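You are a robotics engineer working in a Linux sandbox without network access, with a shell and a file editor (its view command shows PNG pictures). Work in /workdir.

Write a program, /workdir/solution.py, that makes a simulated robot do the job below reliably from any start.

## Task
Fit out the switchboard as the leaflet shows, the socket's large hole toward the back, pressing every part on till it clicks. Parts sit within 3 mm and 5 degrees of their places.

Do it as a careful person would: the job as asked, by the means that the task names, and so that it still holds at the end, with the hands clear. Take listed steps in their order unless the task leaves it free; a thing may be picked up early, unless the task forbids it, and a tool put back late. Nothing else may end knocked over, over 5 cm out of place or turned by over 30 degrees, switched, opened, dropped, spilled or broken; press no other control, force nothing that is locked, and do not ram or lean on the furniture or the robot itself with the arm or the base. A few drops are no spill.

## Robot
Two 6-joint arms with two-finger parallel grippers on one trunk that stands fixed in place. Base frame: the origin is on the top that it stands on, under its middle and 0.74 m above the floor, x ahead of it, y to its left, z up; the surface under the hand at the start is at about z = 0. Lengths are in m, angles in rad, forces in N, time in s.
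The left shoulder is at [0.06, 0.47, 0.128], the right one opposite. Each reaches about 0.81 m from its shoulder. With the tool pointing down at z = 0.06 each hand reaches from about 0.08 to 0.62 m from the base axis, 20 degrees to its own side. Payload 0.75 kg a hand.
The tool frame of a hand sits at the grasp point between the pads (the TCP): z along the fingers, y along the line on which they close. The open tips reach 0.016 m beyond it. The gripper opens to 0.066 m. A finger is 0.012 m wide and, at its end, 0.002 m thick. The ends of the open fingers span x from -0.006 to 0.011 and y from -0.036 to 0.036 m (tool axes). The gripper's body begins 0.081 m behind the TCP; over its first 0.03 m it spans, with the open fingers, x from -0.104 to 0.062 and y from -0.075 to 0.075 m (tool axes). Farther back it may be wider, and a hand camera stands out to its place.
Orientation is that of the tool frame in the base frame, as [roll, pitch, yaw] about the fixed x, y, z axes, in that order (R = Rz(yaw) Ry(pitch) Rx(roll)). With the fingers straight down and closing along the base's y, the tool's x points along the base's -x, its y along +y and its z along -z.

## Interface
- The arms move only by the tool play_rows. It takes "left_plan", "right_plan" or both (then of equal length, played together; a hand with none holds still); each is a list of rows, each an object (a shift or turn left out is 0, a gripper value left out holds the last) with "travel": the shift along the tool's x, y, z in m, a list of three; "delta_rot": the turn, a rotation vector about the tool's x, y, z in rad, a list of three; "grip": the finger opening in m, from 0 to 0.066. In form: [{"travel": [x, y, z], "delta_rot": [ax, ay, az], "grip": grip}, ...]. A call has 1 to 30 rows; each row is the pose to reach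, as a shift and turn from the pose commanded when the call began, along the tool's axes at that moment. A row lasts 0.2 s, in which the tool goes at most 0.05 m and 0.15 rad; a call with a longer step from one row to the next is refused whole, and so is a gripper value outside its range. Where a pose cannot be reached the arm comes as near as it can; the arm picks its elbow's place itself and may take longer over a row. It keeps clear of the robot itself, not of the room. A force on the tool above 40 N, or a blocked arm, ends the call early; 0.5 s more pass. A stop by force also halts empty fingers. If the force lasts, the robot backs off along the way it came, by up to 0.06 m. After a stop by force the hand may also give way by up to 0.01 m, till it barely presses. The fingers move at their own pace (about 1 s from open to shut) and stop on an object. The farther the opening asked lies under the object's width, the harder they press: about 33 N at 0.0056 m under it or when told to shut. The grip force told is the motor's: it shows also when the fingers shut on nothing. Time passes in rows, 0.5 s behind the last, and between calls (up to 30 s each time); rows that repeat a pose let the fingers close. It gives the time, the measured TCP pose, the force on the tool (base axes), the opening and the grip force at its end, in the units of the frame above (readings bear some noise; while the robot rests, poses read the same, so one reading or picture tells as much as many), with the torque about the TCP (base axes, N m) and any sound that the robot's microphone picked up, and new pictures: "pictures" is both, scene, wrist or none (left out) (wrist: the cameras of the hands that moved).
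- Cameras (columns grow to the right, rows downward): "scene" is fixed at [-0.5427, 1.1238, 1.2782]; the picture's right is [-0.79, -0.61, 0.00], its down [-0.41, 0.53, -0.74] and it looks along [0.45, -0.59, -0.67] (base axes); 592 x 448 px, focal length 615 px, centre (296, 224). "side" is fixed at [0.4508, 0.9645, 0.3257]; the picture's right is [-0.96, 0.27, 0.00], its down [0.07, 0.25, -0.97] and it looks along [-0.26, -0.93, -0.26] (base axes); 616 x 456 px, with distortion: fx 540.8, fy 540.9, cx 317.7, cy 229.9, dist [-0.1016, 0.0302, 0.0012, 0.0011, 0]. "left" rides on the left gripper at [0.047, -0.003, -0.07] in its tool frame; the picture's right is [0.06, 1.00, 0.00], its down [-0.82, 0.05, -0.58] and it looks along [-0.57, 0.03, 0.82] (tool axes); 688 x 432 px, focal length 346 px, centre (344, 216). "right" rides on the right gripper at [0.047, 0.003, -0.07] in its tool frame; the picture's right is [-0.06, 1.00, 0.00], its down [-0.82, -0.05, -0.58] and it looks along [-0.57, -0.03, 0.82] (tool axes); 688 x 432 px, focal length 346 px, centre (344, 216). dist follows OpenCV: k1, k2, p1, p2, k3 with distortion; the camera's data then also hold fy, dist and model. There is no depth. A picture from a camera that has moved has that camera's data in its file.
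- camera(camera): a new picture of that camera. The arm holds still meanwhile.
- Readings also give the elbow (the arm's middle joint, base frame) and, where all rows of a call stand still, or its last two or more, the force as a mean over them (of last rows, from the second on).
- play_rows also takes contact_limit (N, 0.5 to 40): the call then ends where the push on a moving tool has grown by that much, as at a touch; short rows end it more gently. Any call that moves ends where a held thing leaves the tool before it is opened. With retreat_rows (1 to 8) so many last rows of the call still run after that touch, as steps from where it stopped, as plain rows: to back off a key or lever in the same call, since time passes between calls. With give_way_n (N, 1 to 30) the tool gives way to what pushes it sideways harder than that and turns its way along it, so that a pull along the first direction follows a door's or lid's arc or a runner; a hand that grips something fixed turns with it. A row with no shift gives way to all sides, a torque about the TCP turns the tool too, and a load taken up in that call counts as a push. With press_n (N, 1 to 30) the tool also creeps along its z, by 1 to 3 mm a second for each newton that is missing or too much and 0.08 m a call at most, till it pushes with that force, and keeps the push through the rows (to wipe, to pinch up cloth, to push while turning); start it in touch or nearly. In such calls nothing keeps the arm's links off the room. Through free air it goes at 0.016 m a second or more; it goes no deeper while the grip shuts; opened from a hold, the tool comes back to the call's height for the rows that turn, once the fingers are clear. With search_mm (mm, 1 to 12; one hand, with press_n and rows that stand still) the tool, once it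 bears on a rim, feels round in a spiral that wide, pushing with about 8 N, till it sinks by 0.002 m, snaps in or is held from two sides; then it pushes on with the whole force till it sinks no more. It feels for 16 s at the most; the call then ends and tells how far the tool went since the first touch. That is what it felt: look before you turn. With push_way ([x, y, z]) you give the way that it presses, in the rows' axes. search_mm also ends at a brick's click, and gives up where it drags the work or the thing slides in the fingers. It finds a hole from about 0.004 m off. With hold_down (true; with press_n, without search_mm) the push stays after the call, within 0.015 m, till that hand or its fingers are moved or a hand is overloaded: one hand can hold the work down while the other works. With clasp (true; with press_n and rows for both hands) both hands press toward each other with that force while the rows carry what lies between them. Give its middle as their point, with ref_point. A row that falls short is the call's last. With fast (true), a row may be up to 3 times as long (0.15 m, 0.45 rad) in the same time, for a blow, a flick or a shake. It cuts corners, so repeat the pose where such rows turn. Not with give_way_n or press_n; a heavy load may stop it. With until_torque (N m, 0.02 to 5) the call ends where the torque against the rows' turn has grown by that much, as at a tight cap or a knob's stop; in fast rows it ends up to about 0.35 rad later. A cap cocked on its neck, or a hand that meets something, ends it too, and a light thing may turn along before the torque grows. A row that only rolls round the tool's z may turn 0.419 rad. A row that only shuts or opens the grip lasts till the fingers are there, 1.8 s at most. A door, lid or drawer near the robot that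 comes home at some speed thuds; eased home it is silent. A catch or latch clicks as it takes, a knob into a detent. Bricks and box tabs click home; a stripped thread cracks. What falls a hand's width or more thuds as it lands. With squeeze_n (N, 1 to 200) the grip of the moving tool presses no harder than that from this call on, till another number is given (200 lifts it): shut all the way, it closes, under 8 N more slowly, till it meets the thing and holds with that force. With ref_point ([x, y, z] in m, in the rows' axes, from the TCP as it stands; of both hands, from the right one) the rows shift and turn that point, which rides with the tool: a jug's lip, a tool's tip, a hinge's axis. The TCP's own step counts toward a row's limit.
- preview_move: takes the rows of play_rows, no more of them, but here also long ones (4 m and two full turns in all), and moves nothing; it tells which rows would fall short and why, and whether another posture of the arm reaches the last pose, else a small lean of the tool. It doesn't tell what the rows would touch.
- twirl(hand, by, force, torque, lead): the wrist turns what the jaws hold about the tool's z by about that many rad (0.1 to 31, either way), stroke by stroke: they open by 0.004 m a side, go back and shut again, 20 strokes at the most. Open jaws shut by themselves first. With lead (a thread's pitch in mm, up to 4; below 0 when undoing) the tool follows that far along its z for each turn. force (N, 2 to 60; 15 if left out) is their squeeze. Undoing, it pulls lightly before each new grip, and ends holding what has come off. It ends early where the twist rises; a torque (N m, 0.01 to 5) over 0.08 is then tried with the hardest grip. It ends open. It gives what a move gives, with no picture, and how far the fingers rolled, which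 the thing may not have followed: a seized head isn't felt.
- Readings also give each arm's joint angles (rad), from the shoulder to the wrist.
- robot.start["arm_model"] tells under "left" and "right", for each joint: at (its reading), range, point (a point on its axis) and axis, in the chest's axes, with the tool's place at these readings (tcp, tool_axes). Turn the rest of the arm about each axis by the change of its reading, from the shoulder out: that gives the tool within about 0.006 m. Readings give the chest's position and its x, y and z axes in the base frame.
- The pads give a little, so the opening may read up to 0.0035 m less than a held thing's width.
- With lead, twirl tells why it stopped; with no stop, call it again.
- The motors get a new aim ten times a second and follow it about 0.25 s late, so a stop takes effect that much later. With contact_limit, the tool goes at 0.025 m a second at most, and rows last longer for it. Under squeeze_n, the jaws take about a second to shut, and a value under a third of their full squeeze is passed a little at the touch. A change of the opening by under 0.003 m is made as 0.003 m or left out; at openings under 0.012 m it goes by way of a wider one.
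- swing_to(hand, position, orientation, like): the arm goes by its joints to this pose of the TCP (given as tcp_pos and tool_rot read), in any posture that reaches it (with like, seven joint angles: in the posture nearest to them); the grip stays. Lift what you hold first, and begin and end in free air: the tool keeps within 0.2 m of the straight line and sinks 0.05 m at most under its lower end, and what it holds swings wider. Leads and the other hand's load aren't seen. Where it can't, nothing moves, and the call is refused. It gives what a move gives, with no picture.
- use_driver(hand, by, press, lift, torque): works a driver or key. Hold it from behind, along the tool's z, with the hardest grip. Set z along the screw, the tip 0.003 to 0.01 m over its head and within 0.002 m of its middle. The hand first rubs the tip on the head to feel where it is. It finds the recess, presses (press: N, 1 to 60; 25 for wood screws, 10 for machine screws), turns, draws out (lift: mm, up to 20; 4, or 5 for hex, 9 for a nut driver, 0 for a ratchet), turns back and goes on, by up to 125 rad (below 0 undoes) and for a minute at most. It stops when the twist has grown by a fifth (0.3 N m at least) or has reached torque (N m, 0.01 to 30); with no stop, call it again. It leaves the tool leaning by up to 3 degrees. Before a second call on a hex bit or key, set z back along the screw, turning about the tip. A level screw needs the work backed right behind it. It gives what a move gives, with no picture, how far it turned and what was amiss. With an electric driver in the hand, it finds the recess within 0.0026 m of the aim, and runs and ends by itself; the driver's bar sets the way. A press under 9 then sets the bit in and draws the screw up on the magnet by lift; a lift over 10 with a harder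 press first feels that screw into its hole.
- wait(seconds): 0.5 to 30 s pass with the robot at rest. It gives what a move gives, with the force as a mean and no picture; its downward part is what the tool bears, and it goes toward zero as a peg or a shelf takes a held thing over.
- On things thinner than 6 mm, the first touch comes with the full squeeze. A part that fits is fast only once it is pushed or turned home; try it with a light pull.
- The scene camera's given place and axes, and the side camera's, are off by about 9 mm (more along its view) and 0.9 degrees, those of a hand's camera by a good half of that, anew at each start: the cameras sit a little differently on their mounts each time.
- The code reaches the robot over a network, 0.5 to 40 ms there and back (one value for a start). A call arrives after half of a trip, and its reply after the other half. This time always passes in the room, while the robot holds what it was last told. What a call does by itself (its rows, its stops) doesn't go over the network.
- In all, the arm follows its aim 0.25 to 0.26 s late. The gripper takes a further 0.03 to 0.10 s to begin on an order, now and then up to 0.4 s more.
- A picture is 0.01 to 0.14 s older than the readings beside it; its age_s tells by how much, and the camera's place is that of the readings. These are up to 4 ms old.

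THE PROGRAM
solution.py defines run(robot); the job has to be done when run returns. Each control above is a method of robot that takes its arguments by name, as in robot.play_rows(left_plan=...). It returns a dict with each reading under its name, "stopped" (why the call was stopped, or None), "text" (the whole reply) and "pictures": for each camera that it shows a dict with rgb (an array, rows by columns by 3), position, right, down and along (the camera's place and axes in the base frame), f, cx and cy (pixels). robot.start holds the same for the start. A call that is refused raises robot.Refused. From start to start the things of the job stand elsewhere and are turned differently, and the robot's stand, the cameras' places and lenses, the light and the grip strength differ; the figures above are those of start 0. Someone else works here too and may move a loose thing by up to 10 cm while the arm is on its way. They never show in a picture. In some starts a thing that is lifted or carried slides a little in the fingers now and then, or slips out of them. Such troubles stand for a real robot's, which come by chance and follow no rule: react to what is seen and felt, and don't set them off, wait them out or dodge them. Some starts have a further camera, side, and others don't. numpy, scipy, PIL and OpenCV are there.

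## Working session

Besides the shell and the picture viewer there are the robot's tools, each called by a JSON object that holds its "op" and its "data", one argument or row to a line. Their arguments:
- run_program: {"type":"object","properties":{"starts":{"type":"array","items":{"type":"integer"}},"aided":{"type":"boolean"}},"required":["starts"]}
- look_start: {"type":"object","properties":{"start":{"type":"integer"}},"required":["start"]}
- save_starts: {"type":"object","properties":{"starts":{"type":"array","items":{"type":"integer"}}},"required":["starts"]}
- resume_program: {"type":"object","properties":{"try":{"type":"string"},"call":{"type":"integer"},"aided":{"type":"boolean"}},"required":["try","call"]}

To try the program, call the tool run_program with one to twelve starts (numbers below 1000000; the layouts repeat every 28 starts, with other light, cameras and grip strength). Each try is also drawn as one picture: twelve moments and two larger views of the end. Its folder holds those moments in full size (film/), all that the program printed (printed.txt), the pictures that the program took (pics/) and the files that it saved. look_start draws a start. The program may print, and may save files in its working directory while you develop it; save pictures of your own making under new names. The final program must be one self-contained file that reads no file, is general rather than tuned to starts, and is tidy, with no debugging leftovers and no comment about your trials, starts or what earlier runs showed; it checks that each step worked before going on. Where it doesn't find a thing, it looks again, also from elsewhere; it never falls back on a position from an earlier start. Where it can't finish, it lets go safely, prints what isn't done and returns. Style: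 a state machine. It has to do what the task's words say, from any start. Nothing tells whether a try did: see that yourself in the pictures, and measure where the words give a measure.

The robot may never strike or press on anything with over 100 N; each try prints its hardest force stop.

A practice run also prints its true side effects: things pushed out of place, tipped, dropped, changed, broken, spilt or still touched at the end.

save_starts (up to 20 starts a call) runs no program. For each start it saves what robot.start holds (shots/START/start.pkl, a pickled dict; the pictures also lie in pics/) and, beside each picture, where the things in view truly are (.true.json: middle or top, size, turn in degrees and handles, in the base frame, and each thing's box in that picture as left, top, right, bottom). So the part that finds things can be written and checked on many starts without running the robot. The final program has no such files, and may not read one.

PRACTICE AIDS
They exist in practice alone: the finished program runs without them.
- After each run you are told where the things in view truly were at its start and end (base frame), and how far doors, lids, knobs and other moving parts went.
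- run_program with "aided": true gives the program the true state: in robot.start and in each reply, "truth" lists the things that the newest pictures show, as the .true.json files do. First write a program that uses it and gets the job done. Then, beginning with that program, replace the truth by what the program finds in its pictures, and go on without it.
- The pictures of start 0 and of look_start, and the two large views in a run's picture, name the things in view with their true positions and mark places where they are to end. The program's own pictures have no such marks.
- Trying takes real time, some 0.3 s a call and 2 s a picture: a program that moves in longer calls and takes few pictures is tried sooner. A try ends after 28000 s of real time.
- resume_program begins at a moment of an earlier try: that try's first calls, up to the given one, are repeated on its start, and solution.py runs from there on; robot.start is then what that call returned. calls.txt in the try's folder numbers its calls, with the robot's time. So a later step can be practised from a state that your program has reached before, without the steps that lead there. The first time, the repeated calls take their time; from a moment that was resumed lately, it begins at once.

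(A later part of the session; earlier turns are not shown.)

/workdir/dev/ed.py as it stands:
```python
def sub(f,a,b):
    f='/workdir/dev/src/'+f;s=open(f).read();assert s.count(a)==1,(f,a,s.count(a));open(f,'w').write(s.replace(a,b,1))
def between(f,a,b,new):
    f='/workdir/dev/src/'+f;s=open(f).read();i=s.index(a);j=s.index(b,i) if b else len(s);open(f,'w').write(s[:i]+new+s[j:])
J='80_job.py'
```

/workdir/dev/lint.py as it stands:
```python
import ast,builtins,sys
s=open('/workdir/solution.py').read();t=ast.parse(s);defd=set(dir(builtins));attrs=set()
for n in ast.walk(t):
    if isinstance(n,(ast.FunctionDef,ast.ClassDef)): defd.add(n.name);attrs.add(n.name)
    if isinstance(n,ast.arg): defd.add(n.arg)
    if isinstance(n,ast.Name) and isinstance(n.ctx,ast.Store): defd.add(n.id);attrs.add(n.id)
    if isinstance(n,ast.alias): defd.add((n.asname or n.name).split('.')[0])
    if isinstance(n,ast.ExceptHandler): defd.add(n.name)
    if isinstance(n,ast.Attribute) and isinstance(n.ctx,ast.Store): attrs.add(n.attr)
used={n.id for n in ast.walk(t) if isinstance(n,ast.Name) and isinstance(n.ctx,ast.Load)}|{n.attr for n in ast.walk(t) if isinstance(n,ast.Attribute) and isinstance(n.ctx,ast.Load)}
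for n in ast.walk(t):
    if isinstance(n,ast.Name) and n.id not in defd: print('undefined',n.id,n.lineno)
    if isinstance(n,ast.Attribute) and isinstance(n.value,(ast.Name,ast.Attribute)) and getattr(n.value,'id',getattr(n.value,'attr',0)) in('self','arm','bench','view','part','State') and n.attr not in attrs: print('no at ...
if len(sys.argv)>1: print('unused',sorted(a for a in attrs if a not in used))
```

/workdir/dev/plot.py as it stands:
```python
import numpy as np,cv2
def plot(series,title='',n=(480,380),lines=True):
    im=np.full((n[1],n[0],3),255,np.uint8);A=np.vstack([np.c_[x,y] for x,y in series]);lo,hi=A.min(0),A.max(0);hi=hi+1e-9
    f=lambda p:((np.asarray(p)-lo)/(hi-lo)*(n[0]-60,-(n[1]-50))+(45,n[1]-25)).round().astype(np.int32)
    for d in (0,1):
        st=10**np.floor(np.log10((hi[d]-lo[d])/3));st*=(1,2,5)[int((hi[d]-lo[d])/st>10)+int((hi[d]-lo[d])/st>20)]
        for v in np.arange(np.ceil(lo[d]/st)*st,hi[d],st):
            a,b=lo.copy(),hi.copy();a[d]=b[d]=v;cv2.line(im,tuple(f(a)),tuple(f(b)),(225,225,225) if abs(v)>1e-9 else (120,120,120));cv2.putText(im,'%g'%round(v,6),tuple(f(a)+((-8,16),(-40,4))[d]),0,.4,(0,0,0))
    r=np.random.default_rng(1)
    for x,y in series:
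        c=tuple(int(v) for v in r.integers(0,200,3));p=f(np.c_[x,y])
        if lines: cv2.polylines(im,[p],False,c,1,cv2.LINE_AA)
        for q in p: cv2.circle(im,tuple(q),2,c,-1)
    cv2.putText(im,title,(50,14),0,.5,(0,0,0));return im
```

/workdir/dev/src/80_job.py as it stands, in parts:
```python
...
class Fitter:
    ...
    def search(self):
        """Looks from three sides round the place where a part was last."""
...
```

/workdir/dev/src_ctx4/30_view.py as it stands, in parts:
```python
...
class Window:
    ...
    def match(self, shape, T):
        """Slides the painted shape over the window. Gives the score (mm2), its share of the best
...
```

{"op": "run_program", "data": {
  "starts": [4,8,21,15,1,10,5,6,9,11,12,13],
  "aided": true
}}

```text
start 4: the program ran to its end; ended at 1091 s after 709 calls; force stops 0; side effects: none; picture: runs/019_start4/film.png
truly, at the start (base frame, m): switchboard box middle [0.293, 0.007, 0.019], turned -90.0 degrees; red main switch middle [0.253, 0.331, 0.02], turned -90.0 degrees; black fuse base middle [0.253, -0.239, 0.019], turned -90.0 degrees; orange neon indicator middle [0.253, 0.203, 0.02], turned -90.0 degrees; white switch module middle [0.253, -0.137, 0.02], turned -90.0 degrees; grey fan regulator middle [0.251, -0.325, 0.024], turned -123.0 degrees; three pin socket module middle [0.253, 0.267, 0.019], turned -90.0 degrees; white switch module middle [0.24, 0.377, 0.017], turned -167.0 degrees; white switch module middle [0.348, 0.155, 0.02], turned -90.0 degrees; white switch module middle [0.348, -0.141, 0.02], turned -90.0 degrees; green bell push middle [0.253, -0.188, 0.021], turned -90.0 degrees; china fuse carrier middle [0.348, 0.252, 0.014], turned 25.0 degrees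; black regulator knob middle [0.115, -0.36, 0.008], turned 172.0 degrees; gold cover frame middle [0.363, 0.407, 0.009], turned 105.0 degrees; gold cover frame middle [0.35, -0.283, 0.011], turned -90.0 degrees; right module board middle [0.303, -0.253, 0.003], turned -90.0 degrees
truly, at the end (base frame, m): switchboard box middle [0.293, 0.007, 0.019], turned -90.0 degrees; red main switch middle [0.331, 0.064, 0.037], turned -90.0 degrees; black fuse base middle [0.331, 0.041, 0.036], turned 90.0 degrees; orange neon indicator middle [0.331, 0.018, 0.037], turned 90.0 degrees; white switch module middle [0.255, -0.027, 0.038], turned -90.0 degrees; grey fan regulator middle [0.331, -0.038, 0.041], turned 90.0 degrees; three pin socket module middle [0.255, 0.052, 0.036], turned -90.0 degrees; white switch module middle [0.255, 0.018, 0.037], turned -90.0 degrees; white switch module middle [0.255, -0.004, 0.037], turned -90.0 degrees; white switch module middle [0.331, -0.004, 0.037], turned -90.0 degrees; green bell push middle [0.255, -0.049, 0.038], turned -90.0 degrees; china fuse carrier middle [0.352, 0.25, 0.014], turned 24.0 degrees; black regulator knob middle [0.331, -0.038, 0.056], turned 164.0 degrees; gold cover frame middle [0.366, 0.406, 0.009], turned 107.0 degrees; gold cover frame middle [0.35, -0.283, 0.011], turned -90.0 degrees; left module board middle [0.307, 0.264, 0.003], turned -89.0 degrees
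step 4: the switch does not enter
step 12: the fingers do not get down beside the carrier
step 12: the fingers do not get down beside the carrier
step 12: the fingers do not get down beside the carrier
step 12: the fingers do not get down beside the carrier

start 8: the program ran to its end; ended at 1094 s after 673 calls; force stops 0; side effects: sb carrier is still touched; picture: runs/019_start8/film.png
truly, at the start (base frame, m): switchboard box middle [0.293, 0.007, 0.019], turned -90.0 degrees; red main switch middle [0.253, 0.331, 0.02], turned -90.0 degrees; black fuse base middle [0.253, -0.239, 0.019], turned -90.0 degrees; orange neon indicator middle [0.253, 0.203, 0.02], turned -90.0 degrees; white switch module middle [0.4, -0.188, 0.014], turned 0.0 degrees; grey fan regulator middle [0.122, -0.351, 0.018], turned 80.0 degrees; three pin socket module middle [0.253, 0.267, 0.019], turned -90.0 degrees; white switch module middle [0.226, 0.399, 0.017], turned 136.0 degrees; white switch module middle [0.348, 0.155, 0.02], turned -90.0 degrees; white switch module middle [0.375, -0.254, 0.017], turned 91.0 degrees; green bell push middle [0.253, -0.188, 0.021], turned -90.0 degrees; china fuse carrier middle [0.253, 0.153, 0.017], turned -90.0 degrees; black regulator knob middle [0.253, -0.367, 0.014], turned -90.0 degrees; gold cover frame middle [0.35, 0.297, 0.011], turned -90.0 degrees; gold cover frame middle [0.372, -0.391, 0.008], turned 38.0 degrees; switchboard leaflet middle [0.523, 0.068, 0.133], turned -94.0 degrees
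truly, at the end (base frame, m): switchboard box middle [0.293, 0.007, 0.019], turned -90.0 degrees; red main switch middle [0.331, 0.064, 0.037], turned 90.0 degrees; black fuse base middle [0.331, 0.041, 0.036], turned 90.0 degrees; orange neon indicator middle [0.331, 0.018, 0.037], turned 90.0 degrees; white switch module middle [0.331, -0.004, 0.037], turned 90.0 degrees; grey fan regulator middle [0.331, -0.038, 0.041], turned -90.0 degrees; three pin socket module middle [0.255, 0.052, 0.036], turned -90.0 degrees; white switch module middle [0.255, 0.019, 0.037], turned 90.0 degrees; white switch module middle [0.255, -0.004, 0.037], turned -90.0 degrees; white switch module middle [0.255, -0.026, 0.037], turned -90.0 degrees; green bell push middle [0.255, -0.049, 0.038], turned -90.0 degrees; china fuse carrier middle [0.332, 0.041, 0.056], turned 90.0 degrees; gold cover frame middle [0.35, 0.297, 0.011], turned -90.0 degrees; gold cover frame middle [0.372, -0.391, 0.008], turned 38.0 degrees; switchboard leaflet middle [0.523, 0.068, 0.133], turned -94.0 degrees; left module board middle [0.303, 0.267, 0.003], turned -90.0 degrees
step 6: the left arm was stopped
step 7: the left arm was stopped
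step 10: the bell does not enter

start 21: the program ran to its end; ended at 1094 s after 681 calls; force stops 0; side effects: none; picture: runs/019_start21/film.png
truly, at the start (base frame, m): switchboard box middle [0.293, 0.007, 0.019], turned -90.0 degrees; red main switch middle [0.23, 0.333, 0.017], turned 128.0 degrees; black fuse base middle [0.253, -0.239, 0.019], turned -90.0 degrees; orange neon indicator middle [0.253, 0.203, 0.02], turned -90.0 degrees; white switch module middle [0.253, -0.137, 0.02], turned -90.0 degrees; grey fan regulator middle [0.181, -0.405, 0.018], turned -97.0 degrees; three pin socket module middle [0.253, 0.267, 0.019], turned -90.0 degrees; white switch module middle [0.203, 0.399, 0.013], turned -160.0 degrees; white switch module middle [0.348, 0.155, 0.02], turned -90.0 degrees; white switch module middle [0.395, -0.188, 0.015], turned -23.0 degrees; green bell push middle [0.253, -0.188, 0.021], turned -90.0 degrees; china fuse carrier middle [0.302, 0.417, 0.011], turned 64.0 degrees; black regulator knob middle [0.298, -0.395, 0.012], turned -109.0 degrees; gold cover frame middle [0.35, 0.297, 0.011], turned -90.0 degrees; gold cover frame middle [0.393, -0.312, 0.01], turned -179.0 degrees; right module board middle [0.303, -0.253, 0.003], turned -90.0 degrees
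truly, at the end (base frame, m): switchboard box middle [0.293, 0.007, 0.019], turned -90.0 degrees; red main switch middle [0.331, 0.063, 0.037], turned -90.0 degrees; black fuse base middle [0.331, 0.041, 0.036], turned 90.0 degrees; orange neon indicator middle [0.331, 0.018, 0.037], turned 90.0 degrees; white switch module middle [0.331, -0.004, 0.037], turned 90.0 degrees; grey fan regulator middle [0.331, -0.038, 0.041], turned 90.0 degrees; three pin socket module middle [0.255, 0.052, 0.036], turned -90.0 degrees; white switch module middle [0.203, 0.399, 0.013], turned -160.0 degrees; white switch module middle [0.348, 0.155, 0.02], turned -90.0 degrees; white switch module middle [0.395, -0.188, 0.015], turned -23.0 degrees; green bell push middle [0.253, -0.188, 0.021], turned -90.0 degrees; china fuse carrier middle [0.302, 0.417, 0.011], turned 64.0 degrees; black regulator knob middle [0.298, -0.394, 0.012], turned -109.0 degrees; gold cover frame middle [0.35, 0.297, 0.011], turned -90.0 degrees; gold cover frame middle [0.393, -0.312, 0.01], turned -179.0 degrees; left module board middle [0.303, 0.267, 0.003], turned -90.0 degrees
step 4: the switch does not enter
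step 4: the switch does not enter
step 5: the right arm was stopped
step 5: the right arm was stopped
step 5: the right arm was stopped
step 5: the right arm was stopped
step 5: the right arm was stopped
step 5: the right arm was stopped
step 5: the right arm does not reach there

start 15: the program ran to its end; ended at 750 s after 378 calls; force stops 0; side effects: none; picture: runs/019_start15/film.png
truly, at the start (base frame, m): switchboard box middle [0.243, 0.007, 0.019], turned -90.0 degrees; red main switch middle [0.175, 0.334, 0.017], turned 19.0 degrees; black fuse base middle [0.203, -0.239, 0.019], turned -90.0 degrees; orange neon indicator middle [0.203, 0.203, 0.02], turned -90.0 degrees; white switch module middle [0.203, -0.137, 0.02], turned -90.0 degrees; grey fan regulator middle [0.174, -0.384, 0.024], turned 73.0 degrees; three pin socket module middle [0.203, 0.267, 0.019], turned -90.0 degrees; white switch module middle [0.222, 0.417, 0.013], turned 71.0 degrees; white switch module middle [0.298, 0.155, 0.02], turned -90.0 degrees; white switch module middle [0.298, -0.141, 0.02], turned -90.0 degrees; green bell push middle [0.279, -0.307, 0.017], turned -24.0 degrees; china fuse carrier middle [0.203, 0.153, 0.017], turned -90.0 degrees; black regulator knob middle [0.113, -0.271, 0.008], turned 157.0 degrees; gold cover frame middle [0.314, 0.414, 0.009], turned 98.0 degrees; gold cover frame middle [0.309, -0.402, 0.008], turned 7.0 degrees; switchboard leaflet middle [0.492, 0.073, 0.133], turned -92.0 degrees
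truly, at the end (base frame, m): switchboard box middle [0.243, 0.007, 0.019], turned -90.0 degrees; red main switch middle [0.281, 0.063, 0.037], turned 90.0 degrees; black fuse base middle [0.281, 0.041, 0.036], turned 90.0 degrees; orange neon indicator middle [0.281, 0.018, 0.037], turned -90.0 degrees; white switch module middle [0.203, -0.137, 0.02], turned -90.0 degrees; grey fan regulator middle [0.281, -0.038, 0.041], turned 90.0 degrees; three pin socket module middle [0.203, 0.267, 0.019], turned -90.0 degrees; white switch module middle [0.222, 0.417, 0.013], turned 71.0 degrees; white switch module middle [0.298, 0.155, 0.02], turned -90.0 degrees; white switch module middle [0.281, -0.004, 0.038], turned -90.0 degrees; green bell push middle [0.279, -0.307, 0.017], turned -24.0 degrees; china fuse carrier middle [0.203, 0.153, 0.017], turned -90.0 degrees; black regulator knob middle [0.113, -0.271, 0.008], turned 157.0 degrees; gold cover frame middle [0.314, 0.414, 0.009], turned 98.0 degrees; gold cover frame middle [0.309, -0.402, 0.008], turned 7.0 degrees; left module board middle [0.253, 0.267, 0.003], turned -90.0 degrees
step 4: no grip on the switch leads to its place
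step 4: no grip on the switch leads to its place
step 4: no grip on the switch leads to its place
step 4: from near by, that is the socket
step 6: no grip on the socket leads to its place
step 6: no grip on the socket leads to its place
step 6: no grip on the socket leads to its place
step 6: no grip on the socket leads to its place
step 6: no grip on the socket leads to its place
step 6: no grip on the socket leads to its place
step 6: no grip on the socket leads to its place
step 6: no grip on the socket leads to its place
step 6: no grip on the socket leads to its place
step 6: no grip on the socket leads to its place
step 6: no grip on the socket leads to its place
step 6: no grip on the socket leads to its place
step 6: no grip on the socket leads to its place
step 6: no grip on the socket leads to its place
step 6: no grip on the socket leads to its place
step 6: no grip on the socket leads to its place
step 6: no grip on the socket leads to its place
step 6: no grip on the socket leads to its place
step 6: no grip on the socket leads to its place
not done: socket, switch, switch, switch, bell, knob, carrier, frame, frame

start 1: the program ran to its end; ended at 1030 s after 611 calls; force stops 0; side effects: none; picture: runs/019_start1/film.png
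truly, at the start (base frame, m): switchboard box middle [0.293, 0.013, 0.019], turned -92.0 degrees; red main switch middle [0.219, 0.362, 0.014], turned 178.0 degrees; black fuse base middle [0.246, -0.232, 0.019], turned -92.0 degrees; orange neon indicator middle [0.259, 0.21, 0.02], turned -92.0 degrees; white switch module middle [0.249, -0.13, 0.02], turned -92.0 degrees; grey fan regulator middle [0.168, -0.305, 0.018], turned 132.0 degrees; three pin socket module middle [0.261, 0.274, 0.019], turned -92.0 degrees; white switch module middle [0.321, 0.416, 0.015], turned 88.0 degrees; white switch module middle [0.234, 0.422, 0.013], turned 82.0 degrees; white switch module middle [0.401, -0.136, 0.011], turned -3.0 degrees; green bell push middle [0.248, -0.181, 0.021], turned -92.0 degrees; china fuse carrier middle [0.257, 0.16, 0.017], turned -92.0 degrees; black regulator knob middle [0.204, -0.379, 0.012], turned 151.0 degrees; gold cover frame middle [0.358, 0.301, 0.011], turned -92.0 degrees; gold cover frame middle [0.375, -0.369, 0.008], turned -112.0 degrees; right module board middle [0.296, -0.247, 0.003], turned -92.0 degrees
truly, at the end (base frame, m): switchboard box middle [0.293, 0.013, 0.019], turned -92.0 degrees; red main switch middle [0.333, 0.068, 0.038], turned 89.0 degrees; black fuse base middle [0.332, 0.046, 0.036], turned 88.0 degrees; orange neon indicator middle [0.332, 0.023, 0.038], turned 88.0 degrees; white switch module middle [0.331, 0.001, 0.037], turned 88.0 degrees; grey fan regulator middle [0.33, -0.033, 0.041], turned -92.0 degrees; three pin socket module middle [0.256, 0.059, 0.036], turned -92.0 degrees; white switch module middle [0.255, 0.003, 0.037], turned -92.0 degrees; white switch module middle [0.256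, 0.025, 0.037], turned 89.0 degrees; white switch module middle [0.254, -0.02, 0.037], turned -92.0 degrees; green bell push middle [0.254, -0.042, 0.039], turned -92.0 degrees; china fuse carrier middle [0.333, 0.046, 0.051], turned 89.0 degrees; black regulator knob middle [0.33, -0.033, 0.056], turned 66.0 degrees; gold cover frame middle [0.255, 0.014, 0.043], turned -92.0 degrees; gold cover frame middle [0.331, 0.012, 0.043], turned 88.0 degrees; left module board middle [0.311, 0.272, 0.003], turned -92.0 degrees
the switchboard is fitted out

start 10: the program ran to its end; ended at 1037 s after 632 calls; force stops 0; side effects: sb carrier is still touched; picture: runs/019_start10/film.png
truly, at the start (base frame, m): switchboard box middle [0.293, 0.007, 0.019], turned -90.0 degrees; red main switch middle [0.231, 0.331, 0.017], turned -60.0 degrees; black fuse base middle [0.384, -0.203, 0.019], turned 171.0 degrees; orange neon indicator middle [0.253, 0.203, 0.02], turned -90.0 degrees; white switch module middle [0.253, -0.137, 0.02], turned -90.0 degrees; grey fan regulator middle [0.191, -0.411, 0.018], turned -135.0 degrees; three pin socket module middle [0.253, 0.267, 0.019], turned -90.0 degrees; white switch module middle [0.282, 0.391, 0.017], turned -86.0 degrees; white switch module middle [0.348, 0.155, 0.02], turned -90.0 degrees; white switch module middle [0.4, -0.146, 0.015], turned -34.0 degrees; green bell push middle [0.253, -0.188, 0.021], turned -90.0 degrees; china fuse carrier middle [0.253, 0.153, 0.017], turned -90.0 degrees; black regulator knob middle [0.133, -0.302, 0.008], turned 34.0 degrees; gold cover frame middle [0.35, 0.297, 0.011], turned -90.0 degrees; gold cover frame middle [0.338, -0.389, 0.01], turned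 -92.0 degrees; right module board middle [0.303, -0.253, 0.003], turned -90.0 degrees
truly, at the end (base frame, m): switchboard box middle [0.292, 0.008, 0.019], turned -90.0 degrees; red main switch middle [0.33, 0.064, 0.037], turned 90.0 degrees; black fuse base middle [0.33, 0.042, 0.036], turned -89.0 degrees; orange neon indicator middle [0.33, 0.019, 0.037], turned 91.0 degrees; white switch module middle [0.33, -0.003, 0.037], turned 90.0 degrees; grey fan regulator middle [0.33, -0.037, 0.041], turned 90.0 degrees; three pin socket module middle [0.254, 0.052, 0.036], turned -90.0 degrees; white switch module middle [0.254, 0.019, 0.039], turned 91.0 degrees; white switch module middle [0.255, -0.004, 0.037], turned -90.0 degrees; white switch module middle [0.255, -0.026, 0.037], turned 90.0 degrees; green bell push middle [0.255, -0.049, 0.038], turned -90.0 degrees; china fuse carrier middle [0.33, 0.042, 0.055], turned 91.0 degrees; black regulator knob middle [0.33, -0.037, 0.056], turned -134.0 degrees; gold cover frame middle [0.35, 0.297, 0.011], turned -90.0 degrees; gold cover frame middle [0.338, -0.389, 0.01], turned -92.0 degrees; left module board middle [0.303, 0.267, 0.003], turned -90.0 degrees
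step 3: the neon is not where it was seen

start 5: the program ran to its end; ended at 1051 s after 659 calls; force stops 0; side effects: sb carrier is still touched; picture: runs/019_start5/film.png
truly, at the start (base frame, m): switchboard box middle [0.293, 0.007, 0.019], turned -90.0 degrees; red main switch middle [0.253, 0.331, 0.02], turned -90.0 degrees; black fuse base middle [0.253, -0.239, 0.019], turned -90.0 degrees; orange neon indicator middle [0.253, 0.203, 0.02], turned -90.0 degrees; white switch module middle [0.253, -0.137, 0.02], turned -90.0 degrees; grey fan regulator middle [0.144, -0.296, 0.018], turned 172.0 degrees; three pin socket module middle [0.253, 0.267, 0.019], turned -90.0 degrees; white switch module middle [0.243, 0.413, 0.015], turned 90.0 degrees; white switch module middle [0.348, 0.155, 0.02], turned -90.0 degrees; white switch module middle [0.4, -0.158, 0.015], turned 32.0 degrees; green bell push middle [0.253, -0.188, 0.021], turned -90.0 degrees; china fuse carrier middle [0.253, 0.153, 0.017], turned -90.0 degrees; black regulator knob middle [0.283, -0.395, 0.012], turned 9.0 degrees; gold cover frame middle [0.35, 0.297, 0.011], turned -90.0 degrees; gold cover frame middle [0.347, -0.391, 0.01], turned 90.0 degrees; right module board middle [0.303, -0.253, 0.003], turned -90.0 degrees
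truly, at the end (base frame, m): switchboard box middle [0.293, 0.007, 0.019], turned -90.0 degrees; red main switch middle [0.332, 0.063, 0.037], turned -90.0 degrees; black fuse base middle [0.332, 0.04, 0.036], turned 90.0 degrees; orange neon indicator middle [0.331, 0.018, 0.037], turned 90.0 degrees; white switch module middle [0.331, -0.005, 0.038], turned 90.0 degrees; grey fan regulator middle [0.331, -0.039, 0.041], turned 90.0 degrees; three pin socket module middle [0.255, 0.052, 0.036], turned -90.0 degrees; white switch module middle [0.255, 0.018, 0.038], turned 90.0 degrees; white switch module middle [0.255, -0.005, 0.037], turned -90.0 degrees; white switch module middle [0.255, -0.027, 0.037], turned -90.0 degrees; green bell push middle [0.255, -0.05, 0.038], turned -90.0 degrees; china fuse carrier middle [0.333, 0.041, 0.089], turned 90.0 degrees; black regulator knob middle [0.331, -0.039, 0.056], turned -100.0 degrees; gold cover frame middle [0.35, 0.297, 0.011], turned -90.0 degrees; gold cover frame middle [0.347, -0.391, 0.01], turned 90.0 degrees; switchboard leaflet middle [0.564, 0.025, 0.133], turned -95.0 degrees
step 12: the carrier does not enter
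step 12: the carrier does not enter

start 6: the program ran to its end; ended at 992 s after 606 calls; force stops 0; side effects: none; picture: runs/019_start6/film.png
truly, at the start (base frame, m): switchboard box middle [0.293, 0.007, 0.019], turned -90.0 degrees; red main switch middle [0.278, 0.332, 0.017], turned 3.0 degrees; black fuse base middle [0.22, -0.244, 0.019], turned 77.0 degrees; orange neon indicator middle [0.253, 0.203, 0.02], turned -90.0 degrees; white switch module middle [0.253, -0.137, 0.02], turned -90.0 degrees; grey fan regulator middle [0.115, -0.286, 0.018], turned -63.0 degrees; three pin socket module middle [0.253, 0.267, 0.019], turned -90.0 degrees; white switch module middle [0.24, 0.413, 0.015], turned 58.0 degrees; white switch module middle [0.348, 0.155, 0.02], turned -90.0 degrees; white switch module middle [0.348, -0.141, 0.02], turned -90.0 degrees; green bell push middle [0.253, -0.188, 0.021], turned -90.0 degrees; china fuse carrier middle [0.253, 0.153, 0.017], turned -90.0 degrees; black regulator knob middle [0.184, -0.408, 0.008], turned -115.0 degrees; gold cover frame middle [0.358, 0.389, 0.011], turned 97.0 degrees; gold cover frame middle [0.381, -0.342, 0.009], turned -91.0 degrees; left module board middle [0.303, 0.267, 0.003], turned -90.0 degrees
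truly, at the end (base frame, m): switchboard box middle [0.293, 0.007, 0.019], turned -90.0 degrees; red main switch middle [0.331, 0.063, 0.037], turned 90.0 degrees; black fuse base middle [0.331, 0.041, 0.036], turned -90.0 degrees; orange neon indicator middle [0.331, 0.018, 0.038], turned -90.0 degrees; white switch module middle [0.331, -0.004, 0.037], turned -90.0 degrees; grey fan regulator middle [0.331, -0.038, 0.041], turned 90.0 degrees; three pin socket module middle [0.255, 0.052, 0.036], turned -90.0 degrees; white switch module middle [0.255, 0.018, 0.037], turned 90.0 degrees; white switch module middle [0.255, -0.004, 0.037], turned -90.0 degrees; white switch module middle [0.255, -0.027, 0.037], turned -90.0 degrees; green bell push middle [0.255, -0.049, 0.038], turned -90.0 degrees; china fuse carrier middle [0.331, 0.041, 0.052], turned -90.0 degrees; black regulator knob middle [0.331, -0.038, 0.056], turned 124.0 degrees; gold cover frame middle [0.255, 0.007, 0.043], turned 90.0 degrees; gold cover frame middle [0.331, 0.007, 0.043], turned 90.0 degrees; left module board middle [0.303, 0.267, 0.003], turned -90.0 degrees
the switchboard is fitted out

start 9: the program ran to its end; ended at 875 s after 545 calls; force stops 0; side effects: none; picture: runs/019_start9/film.png
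truly, at the start (base frame, m): switchboard box middle [0.245, -0.001, 0.019], turned -91.0 degrees; red main switch middle [0.21, 0.323, 0.02], turned -91.0 degrees; black fuse base middle [0.201, -0.247, 0.019], turned -91.0 degrees; orange neon indicator middle [0.208, 0.195, 0.02], turned -91.0 degrees; white switch module middle [0.203, -0.145, 0.02], turned -91.0 degrees; grey fan regulator middle [0.152, -0.313, 0.021], turned 174.0 degrees; three pin socket module middle [0.209, 0.259, 0.019], turned -91.0 degrees; white switch module middle [0.211, 0.375, 0.02], turned -91.0 degrees; white switch module middle [0.302, 0.146, 0.02], turned -91.0 degrees; white switch module middle [0.345, -0.158, 0.015], turned 24.0 degrees; green bell push middle [0.202, -0.196, 0.021], turned -91.0 degrees; china fuse carrier middle [0.207, 0.145, 0.017], turned -91.0 degrees; black regulator knob middle [0.156, -0.382, 0.011], turned 1.0 degrees; gold cover frame middle [0.337, 0.395, 0.009], turned -158.0 degrees; gold cover frame middle [0.327, -0.361, 0.011], turned -139.0 degrees; right module board middle [0.251, -0.261, 0.003], turned -91.0 degrees
truly, at the end (base frame, m): switchboard box middle [0.245, -0.001, 0.019], turned -91.0 degrees; red main switch middle [0.284, 0.054, 0.037], turned -91.0 degrees; black fuse base middle [0.284, 0.032, 0.036], turned -91.0 degrees; orange neon indicator middle [0.283, 0.009, 0.037], turned -91.0 degrees; white switch module middle [0.206, -0.034, 0.037], turned -91.0 degrees; grey fan regulator middle [0.282, -0.047, 0.041], turned 89.0 degrees; three pin socket module middle [0.208, 0.044, 0.036], turned -91.0 degrees; white switch module middle [0.207, 0.011, 0.037], turned -91.0 degrees; white switch module middle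 [0.207, -0.012, 0.037], turned -91.0 degrees; white switch module middle [0.283, -0.013, 0.037], turned 89.0 degrees; green bell push middle [0.206, -0.057, 0.038], turned -90.0 degrees; china fuse carrier middle [0.284, 0.032, 0.051], turned -91.0 degrees; black regulator knob middle [0.282, -0.047, 0.056], turned 0.0 degrees; gold cover frame middle [0.207, -0.001, 0.043], turned 89.0 degrees; gold cover frame middle [0.283, -0.002, 0.043], turned -91.0 degrees; left module board middle [0.259, 0.259, 0.003], turned -91.0 degrees
step 4: the switch is not where it was seen
the switchboard is fitted out

start 11: the program ran to its end; ended at 1030 s after 649 calls; force stops 0; side effects: none; picture: runs/019_start11/film.png
truly, at the start (base frame, m): switchboard box middle [0.293, 0.007, 0.019], turned -90.0 degrees; red main switch middle [0.28, 0.371, 0.017], turned -15.0 degrees; black fuse base middle [0.387, -0.204, 0.019], turned -3.0 degrees; orange neon indicator middle [0.253, 0.203, 0.02], turned -90.0 degrees; white switch module middle [0.253, -0.137, 0.02], turned -90.0 degrees; grey fan regulator middle [0.134, -0.347, 0.018], turned 29.0 degrees; three pin socket module middle [0.253, 0.267, 0.019], turned -90.0 degrees; white switch module middle [0.213, 0.378, 0.016], turned -154.0 degrees; white switch module middle [0.348, 0.155, 0.02], turned -90.0 degrees; white switch module middle [0.348, -0.141, 0.02], turned -90.0 degrees; green bell push middle [0.253, -0.188, 0.021], turned -90.0 degrees; china fuse carrier middle [0.253, 0.153, 0.017], turned -90.0 degrees; black regulator knob middle [0.111, -0.283, 0.008], turned 180.0 degrees; gold cover frame middle [0.39, 0.388, 0.008], turned 98.0 degrees; gold cover frame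 middle [0.376, -0.346, 0.009], turned 88.0 degrees; left module board middle [0.303, 0.267, 0.003], turned -90.0 degrees
truly, at the end (base frame, m): switchboard box middle [0.293, 0.007, 0.019], turned -90.0 degrees; red main switch middle [0.331, 0.063, 0.037], turned 90.0 degrees; black fuse base middle [0.331, 0.041, 0.036], turned 90.0 degrees; orange neon indicator middle [0.331, 0.018, 0.037], turned 90.0 degrees; white switch module middle [0.255, -0.027, 0.037], turned -90.0 degrees; grey fan regulator middle [0.331, -0.038, 0.041], turned -90.0 degrees; three pin socket module middle [0.255, 0.052, 0.036], turned -90.0 degrees; white switch module middle [0.255, 0.018, 0.037], turned 90.0 degrees; white switch module middle [0.255, -0.004, 0.037], turned -90.0 degrees; white switch module middle [0.331, -0.004, 0.037], turned 90.0 degrees; green bell push middle [0.255, -0.049, 0.038], turned -90.0 degrees; china fuse carrier middle [0.331, 0.041, 0.051], turned 90.0 degrees; black regulator knob middle [0.331, -0.038, 0.056], turned -1.0 degrees; gold cover frame middle [0.255, 0.007, 0.043], turned 90.0 degrees; gold cover frame middle [0.331, 0.007, 0.043], turned 90.0 degrees; left module board middle [0.303, 0.267, 0.003], turned -90.0 degrees
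step 1: the main does not lie as it seemed to
step 1: the main is not where it was seen
the switchboard is fitted out

start 12: the program ran to its end; ended at 1136 s after 639 calls; force stops 0; side effects: sb frame0 is still touched; picture: runs/019_start12/film.png
truly, at the start (base frame, m): switchboard box middle [0.293, -0.093, 0.019], turned -90.0 degrees; red main switch middle [0.253, 0.231, 0.02], turned -90.0 degrees; black fuse base middle [0.286, -0.339, 0.019], turned -171.0 degrees; orange neon indicator middle [0.253, 0.103, 0.02], turned -90.0 degrees; white switch module middle [0.208, -0.346, 0.015], turned -148.0 degrees; grey fan regulator middle [0.198, -0.424, 0.021], turned -32.0 degrees; three pin socket module middle [0.253, 0.167, 0.019], turned -90.0 degrees; white switch module middle [0.253, 0.283, 0.02], turned -90.0 degrees; white switch module middle [0.348, 0.055, 0.02], turned -90.0 degrees; white switch module middle [0.348, -0.241, 0.02], turned -90.0 degrees; green bell push middle [0.253, -0.288, 0.021], turned -90.0 degrees; china fuse carrier middle [0.253, 0.053, 0.017], turned -90.0 degrees; black regulator knob middle [0.298, -0.497, 0.011], turned 4.0 degrees; gold cover frame middle [0.35, 0.197, 0.011], turned -90.0 degrees; gold cover frame middle [0.35, -0.383, 0.011], turned -90.0 degrees; right module board middle [0.303, -0.353, 0.003], turned -90.0 degrees
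truly, at the end (base frame, m): switchboard box middle [0.293, -0.093, 0.019], turned -90.0 degrees; red main switch middle [0.331, -0.036, 0.037], turned 90.0 degrees; black fuse base middle [0.331, -0.059, 0.036], turned -90.0 degrees; orange neon indicator middle [0.331, -0.081, 0.037], turned -90.0 degrees; white switch module middle [0.255, -0.127, 0.038], turned 90.0 degrees; grey fan regulator middle [0.331, -0.137, 0.041], turned -90.0 degrees; three pin socket module middle [0.255, -0.048, 0.036], turned -90.0 degrees; white switch module middle [0.255, -0.081, 0.037], turned -90.0 degrees; white switch module middle [0.255, -0.104, 0.037], turned 90.0 degrees; white switch module middle [0.331, -0.104, 0.037], turned -90.0 degrees; green bell push middle [0.255, -0.149, 0.038], turned -90.0 degrees; china fuse carrier middle [0.331, -0.058, 0.052], turned -90.0 degrees; black regulator knob middle [0.331, -0.137, 0.056], turned 114.0 degrees; gold cover frame middle [0.256, -0.096, 0.089], turned 90.0 degrees; gold cover frame middle [0.331, -0.092, 0.043], turned -90.0 degrees; right module board middle [0.303, -0.353, 0.003], turned -90.0 degrees
step 5: from near by, that is the socket
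step 5: the right arm was stopped
step 5: the right arm was stopped
step 5: the right arm was stopped
step 5: the right arm was stopped
step 5: the right arm was stopped
step 6: the socket is not where it was seen

start 13: the program ran to its end; ended at 1073 s after 675 calls; force stops 0; side effects: sb carrier is still touched; picture: runs/019_start13/film.png
truly, at the start (base frame, m): switchboard box middle [0.292, -0.044, 0.019], turned -90.0 degrees; red main switch middle [0.309, 0.365, 0.015], turned 125.0 degrees; black fuse base middle [0.254, -0.291, 0.019], turned -90.0 degrees; orange neon indicator middle [0.251, 0.151, 0.02], turned -90.0 degrees; white switch module middle [0.253, -0.189, 0.02], turned -90.0 degrees; grey fan regulator middle [0.272, -0.437, 0.024], turned -144.0 degrees; three pin socket module middle [0.251, 0.215, 0.019], turned -90.0 degrees; white switch module middle [0.219, 0.298, 0.017], turned -136.0 degrees; white switch module middle [0.346, 0.104, 0.02], turned -90.0 degrees; white switch module middle [0.348, -0.192, 0.02], turned -90.0 degrees; green bell push middle [0.254, -0.24, 0.021], turned -90.0 degrees; china fuse carrier middle [0.251, 0.101, 0.017], turned -90.0 degrees; black regulator knob middle [0.137, -0.331, 0.008], turned 169.0 degrees; gold cover frame middle [0.347, 0.246, 0.011], turned -90.0 degrees; gold cover frame middle [0.372, -0.398, 0.01], turned 84.0 degrees; right module board middle [0.304, -0.304, 0.003], turned -90.0 degrees
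truly, at the end (base frame, m): switchboard box middle [0.293, -0.044, 0.019], turned -90.0 degrees; red main switch middle [0.33, 0.012, 0.037], turned -90.0 degrees; black fuse base middle [0.33, -0.01, 0.036], turned -89.0 degrees; orange neon indicator middle [0.331, -0.033, 0.037], turned 90.0 degrees; white switch module middle [0.255, -0.078, 0.037], turned -90.0 degrees; grey fan regulator middle [0.331, -0.089, 0.041], turned -90.0 degrees; three pin socket module middle [0.254, 0.0, 0.036], turned -90.0 degrees; white switch module middle [0.255, -0.033, 0.037], turned -90.0 degrees; white switch module middle [0.255, -0.056, 0.037], turned 90.0 degrees; white switch module middle [0.33, -0.055, 0.037], turned -89.0 degrees; green bell push middle [0.255, -0.101, 0.038], turned -90.0 degrees; china fuse carrier middle [0.329, -0.01, 0.092], turned 91.0 degrees; black regulator knob middle [0.331, -0.089, 0.056], turned 29.0 degrees; gold cover frame middle [0.347, 0.246, 0.011], turned -90.0 degrees; gold cover frame middle [0.372, -0.398, 0.01], turned 84.0 degrees; switchboard leaflet middle [0.575, -0.031, 0.133], turned -80.0 degrees
step 1: the views of the box do not agree
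step 6: the socket does not enter
```

```bash
cd /workdir
cat > dev/sm.py <<'E'
import sys,re,glob
# per step: calls, pecks, presses, set-downs, troubles
for d in sorted(glob.glob('/workdir/runs/%s*'%sys.argv[1])):
    out=[];cur=None;S={}
    for l in open(d+'/notes.txt'):
        m=re.match(r'\[(\d+)\] == (\w+) (\d+) (\w+)',l)
        if m:
            cur=S.setdefault((int(m[3]),m[4]),{});cur[m[2]]=cur.get(m[2],0)+1;last=m[2]
            w=re.search(r'wall=(\d+)',l)[1]
    print(d[14:],last,w,' '.join('%s:%s'%(k[1][:3],''.join(c+str(v[n]) for c,n,lo in(('i','INSERT',1),('p','PRESS',1),('d','SET_DOWN',0),('T','TAMP',0),('R','RECOVER',0),('S','SURVEY',k[0]==0)) if v.get(n,0)>lo)) for k,v in S.items()))
E
python3 dev/sm.py 019
```

```text
019_start1 FINISH 1716 mai: bas: neo:i2 swi: reg: soc: swi:d2 swi:i3d1 swi:d1 bel:i4 kno: car: fra: fra:
019_start10 PRESS 1911 mai:i6p2d2 bas:i2 neo:R1 swi: reg: soc: swi:d1 swi: swi:d2 bel: kno:i3 car:i9
019_start11 FINISH 1795 mai:d1R2 bas:i3 neo:i2 swi: reg: soc: swi:d2 swi: swi: bel: kno:i2 car: fra:i7T1 fra:
019_start12 INSERT 1914 mai:i3 bas: neo:T1 swi: reg:d1R6 soc:i3R1 swi: swi:i2 swi:d1 bel: kno: car: fra: fra:
019_start13 INSERT 1905 mai:d1R1 bas:i5p4 neo:i3 swi:i2p2 reg: soc:i16d1R1 swi:d1 swi:i2 swi: bel: kno: car:
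019_start15 FINISH 1286 mai:d2 bas:i2 neo: swi:R4 reg:d1 soc:R18
019_start21 PICK 1903 mai:d1 bas:i2 neo: swi:i23p14d2R2 reg:i7d3R7 soc: swi:
019_start4 PICK 1922 mai: bas:i2 neo:i5 swi:i18p11d1R1 reg: soc:i2 swi:d1 swi:i2 swi:i2 bel: kno:d1 car:R4
019_start5 INSERT 1901 mai: bas:i3 neo:i3 swi: reg: soc: swi:d1 swi: swi:d2 bel: kno: car:i23d2R2
019_start6 FINISH 1669 mai:d2 bas:i2 neo:i3 swi: reg: soc: swi:d2 swi:i2 swi: bel: kno: car: fra:i3 fra:
019_start8 PRESS 1908 mai: bas: neo:i3 swi:d1 reg: soc:R1 swi:d2R1 swi: swi:i10d1 bel:i12d1R1 kno: car:
019_start9 FINISH 1583 mai: bas:i2 neo: swi:d1R1 reg: soc: swi: swi: swi: bel: kno:d1 car: fra: fra:
```

```bash
cd /workdir/runs; sel(){ awk -v a=$2 -v b=$3 '{n=substr($1,2)+0} /^\[/&&n>=a&&n<=b' 019_start$1/notes.txt | cut -c1-170; }; grep -n "== ALIGN 3\|== VERIFY 3" 019_start21/notes.txt 019_start4/notes.txt; sel 4 205 275 | grep -v "=="
```

```text
019_start21/notes.txt:145:[193] == ALIGN 3 switch right t=0 wall=637
019_start21/notes.txt:249:[309] == ALIGN 3 switch right t=0 wall=967
019_start21/notes.txt:361:[430] == ALIGN 3 switch right t=0 wall=1263
019_start21/notes.txt:376:[447] == VERIFY 3 switch right t=673 wall=1301
019_start4/notes.txt:150:[199] == ALIGN 3 switch right t=0 wall=652
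019_start4/notes.txt:260:[317] == ALIGN 3 switch right t=0 wall=943
019_start4/notes.txt:321:[387] == VERIFY 3 switch right t=564 wall=1114
[206]    peck [-0.  0.] [-0.1 -0.1  9.3] from [-0.8 -0.1 17.5  0.1  0.1  0. ] [ 0.5 -1.4  4.8]
[207]    push 0 [ 0.3  0.   8.6 -0.1 -0.1  0.1] [-1.4 -4.3  8.4]
[208]    push 4 [ 0.3  0.   8.4 -0.  -0.1  0.1] [ 0.2 -2.1 13.6]
[209]    push 8 [ 0.1 -0.1  8.3  0.2 -0.2  0.1] [-2.2 -6.2 15.7]
[211]    hold [-0.  -0.  -0.  -0.   0.   0.1] 0.99 | true switch [-2.8  2.2  1.4] t0 y-90
[211]    box [ 0.1  0.1 -0.1  0.4  0.2  0. ] 0.87
[211]    unclicked [ 0.2 -0.2  9.   0.2 -0.2  0.1]
[214]    hold [ 0.  -0.   0.1 -0.   0.   0.1] 0.97 | true switch [-3.   2.   1.5] t1 y-90
[214]    box [ 0.1  0.1  0.1  0.5 -0.  -0.1] 0.82
[217]    peck [-0.3  0.1] [ 0.4  0.2 10. ] from [-0.7  0.5 17.   0.1  0.1 -0.1] [-0.3 -0.8  4. ]
[218]    push 0 [ 0.3 -0.3  8.7 -0.1  0.2 -0.1] [ 1.1  2.6 12. ]
[219]    push 4 [ 0.1 -0.4  8.5  0.4 -0.2 -0. ] [-3.5 -4.2 12.6]
[220]    push 8 [ 0.1 -0.4  8.5  0.4 -0.2 -0. ] [-1.7 -2.8 17.3]
[222]    hold [-0.1  0.1  0.1 -0.  -0.3  0.1] 0.97 | true switch [-3.   2.5  1.5] t0 y-90
[222]    box [ 0.1 -0.3 -0.   0.3  0.1  0.1] 0.88
[222]    unclicked [ 0.2 -0.3  8.9 -0.1 -0.2 -0.1]
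[225]    hold [ 0.  -0.1  0.1 -0.   0.3  0.1] 0.97 | true switch [-2.6  2.2  2. ] t0 y-90
[225]    box [-0.2  0.1  0.2  0.4  0.  -0.1] 0.82
[228]    peck [-0.2  0. ] [0.1 0.3 8.8] from [-0.3 -0.4 15.9 -0.3 -0.1 -0.2] [0.9 2.5 5.2]
[229]    push 0 [0.3 0.  8.4 0.2 0.1 0. ] [ 1.5  2.  12.4]
[230]    push 4 [0.3 0.  8.3 0.3 0.  0.1] [-0.9 -2.  13.5]
[231]    push 8 [ 0.3  0.   8.3  0.3 -0.   0.1] [-1.2 -0.3 19. ]
[233]    hold [ 0.1 -0.  -0.1 -0.   0.3  0.1] 0.99 | true switch [-2.8  2.2  1.9] t0 y-90
[233]    box [ 0.   0.1 -0.1  0.3  0.1  0.1] 0.88
[233]    unclicked [ 0.2 -0.2 10.5  0.4 -0.   0. ]
[236]    hold [-0.   0.  -0.  -0.  -0.3  0.1] 0.97 | true switch [-2.6  2.2  2.5] t1 y-90
[236]    box [ 0.   0.  -0.1  0.5 -0.  -0.1] 0.83
[239]    peck [-0.   0.1] [0.1 0.3 9.3] from [-0.4 -0.6 17.5  0.1  0.3 -0.1] [0.7 2.9 5.8]
[240]    push 0 [ 0.2 -0.2  8.9  0.1 -0.2  0.1] [ 0.1  1.6 12.7]
[241]    push 4 [-0.  -0.3  8.6  0.4 -0.3  0.2] [ 0.6  0.8 15.7]
[242]    push 8 [-0.  -0.3  8.6  0.4 -0.3  0.2] [-2.9 -4.4 16.4]
[244]    hold [-0.   0.  -0.  -0.   0.1  0.1] 0.97 | true switch [-2.8  2.2  1.6] t0 y-90
[244]    box [-0.  -0.  -0.1  0.3  0.1  0.1] 0.87
[244]    unclicked [ 0.2 -0.3  8.9  0.5 -0.3  0.1]
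[247]    hold [ 0.  -0.   0.  -0.  -0.1  0.1] 0.97 | true switch [-3.   2.6  1.4] t0 y-90
[247]    box [ 0.1 -0.2 -0.   0.5 -0.1 -0.2] 0.83
[250]    peck [ 0.4 -0.5] [-0.1 -0.2  9.7] from [-0.6 -1.  18.5 -0.  -0.1  0.1] [2.7 3.7 5.1]
[251]    push 0 [ 0.  -0.   8.5  0.4 -0.2 -0.2] [-1.  -1.7  9.8]
[252]    push 4 [ 0.  -0.   8.3  0.5 -0.3 -0.2] [-0.3  0.4 16.4]
[253]    push 8 [ 0.  -0.   8.3  0.5 -0.3 -0.2] [-4.9 -8.  15. ]
[255]    hold [-0.  -0.  -0.  -0.   0.   0.1] 0.99 | true switch [-2.7  2.2  1.6] t0 y-90
[255]    box [-0.1  0.2 -0.1  0.3  0.2  0.1] 0.88
[255]    unclicked [ 0.2 -0.3  8.9  0.4 -0.1 -0.3]
[258]    hold [ 0.  -0.   0.  -0.  -0.   0.1] 0.97 | true switch [-2.9  2.8  1.2] t0 y-90
[258]    box [-0.1 -0.2  0.3  0.4 -0.1 -0. ] 0.83
[261]    peck [1.1 0.5] [ 1.9  1.8 13.2] from [ 0.2 -2.5 18.2 -0.3  0.1  0. ] [ 0.  -0.1 13. ]
[264]    hold [-0.   0.  -0.  -0.  -0.1  0.1] 0.97 | true switch [-3.1  2.5  1.3] t1 y-90
[264]    box [ 0.1 -0.1  0.1  0.5 -0.1 -0. ] 0.83
[267]    peck [0.8 1. ] [ 1.   2.3 13.5] from [ 1.4 -1.9 18.6  0.  -0.1 -0.1] [ 2.5  2.4 11.4]
[270]    hold [ 0.   0.  -0.1 -0.   0.   0.1] 0.96 | true switch [-2.9  2.   1.9] t0 y-90
[270]    box [ 0.   0.2  0.2  0.5 -0.   0.1] 0.82
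[273]    peck [0.7 0.8] [ 0.3 -0.2  8.6] from [ 1.   0.6 16.2  0.1 -0.1 -0. ] [2.8 6.6 8.6]
[274]    push 0 [-0.3 -0.4  8.4  0.5 -0.1  0.1] [ 1.6  1.5 12.5]
[275]    push 4 [-0.3 -0.4  8.4  0.5 -0.1  0.1] [-4.3 -5.5  9.4]
```

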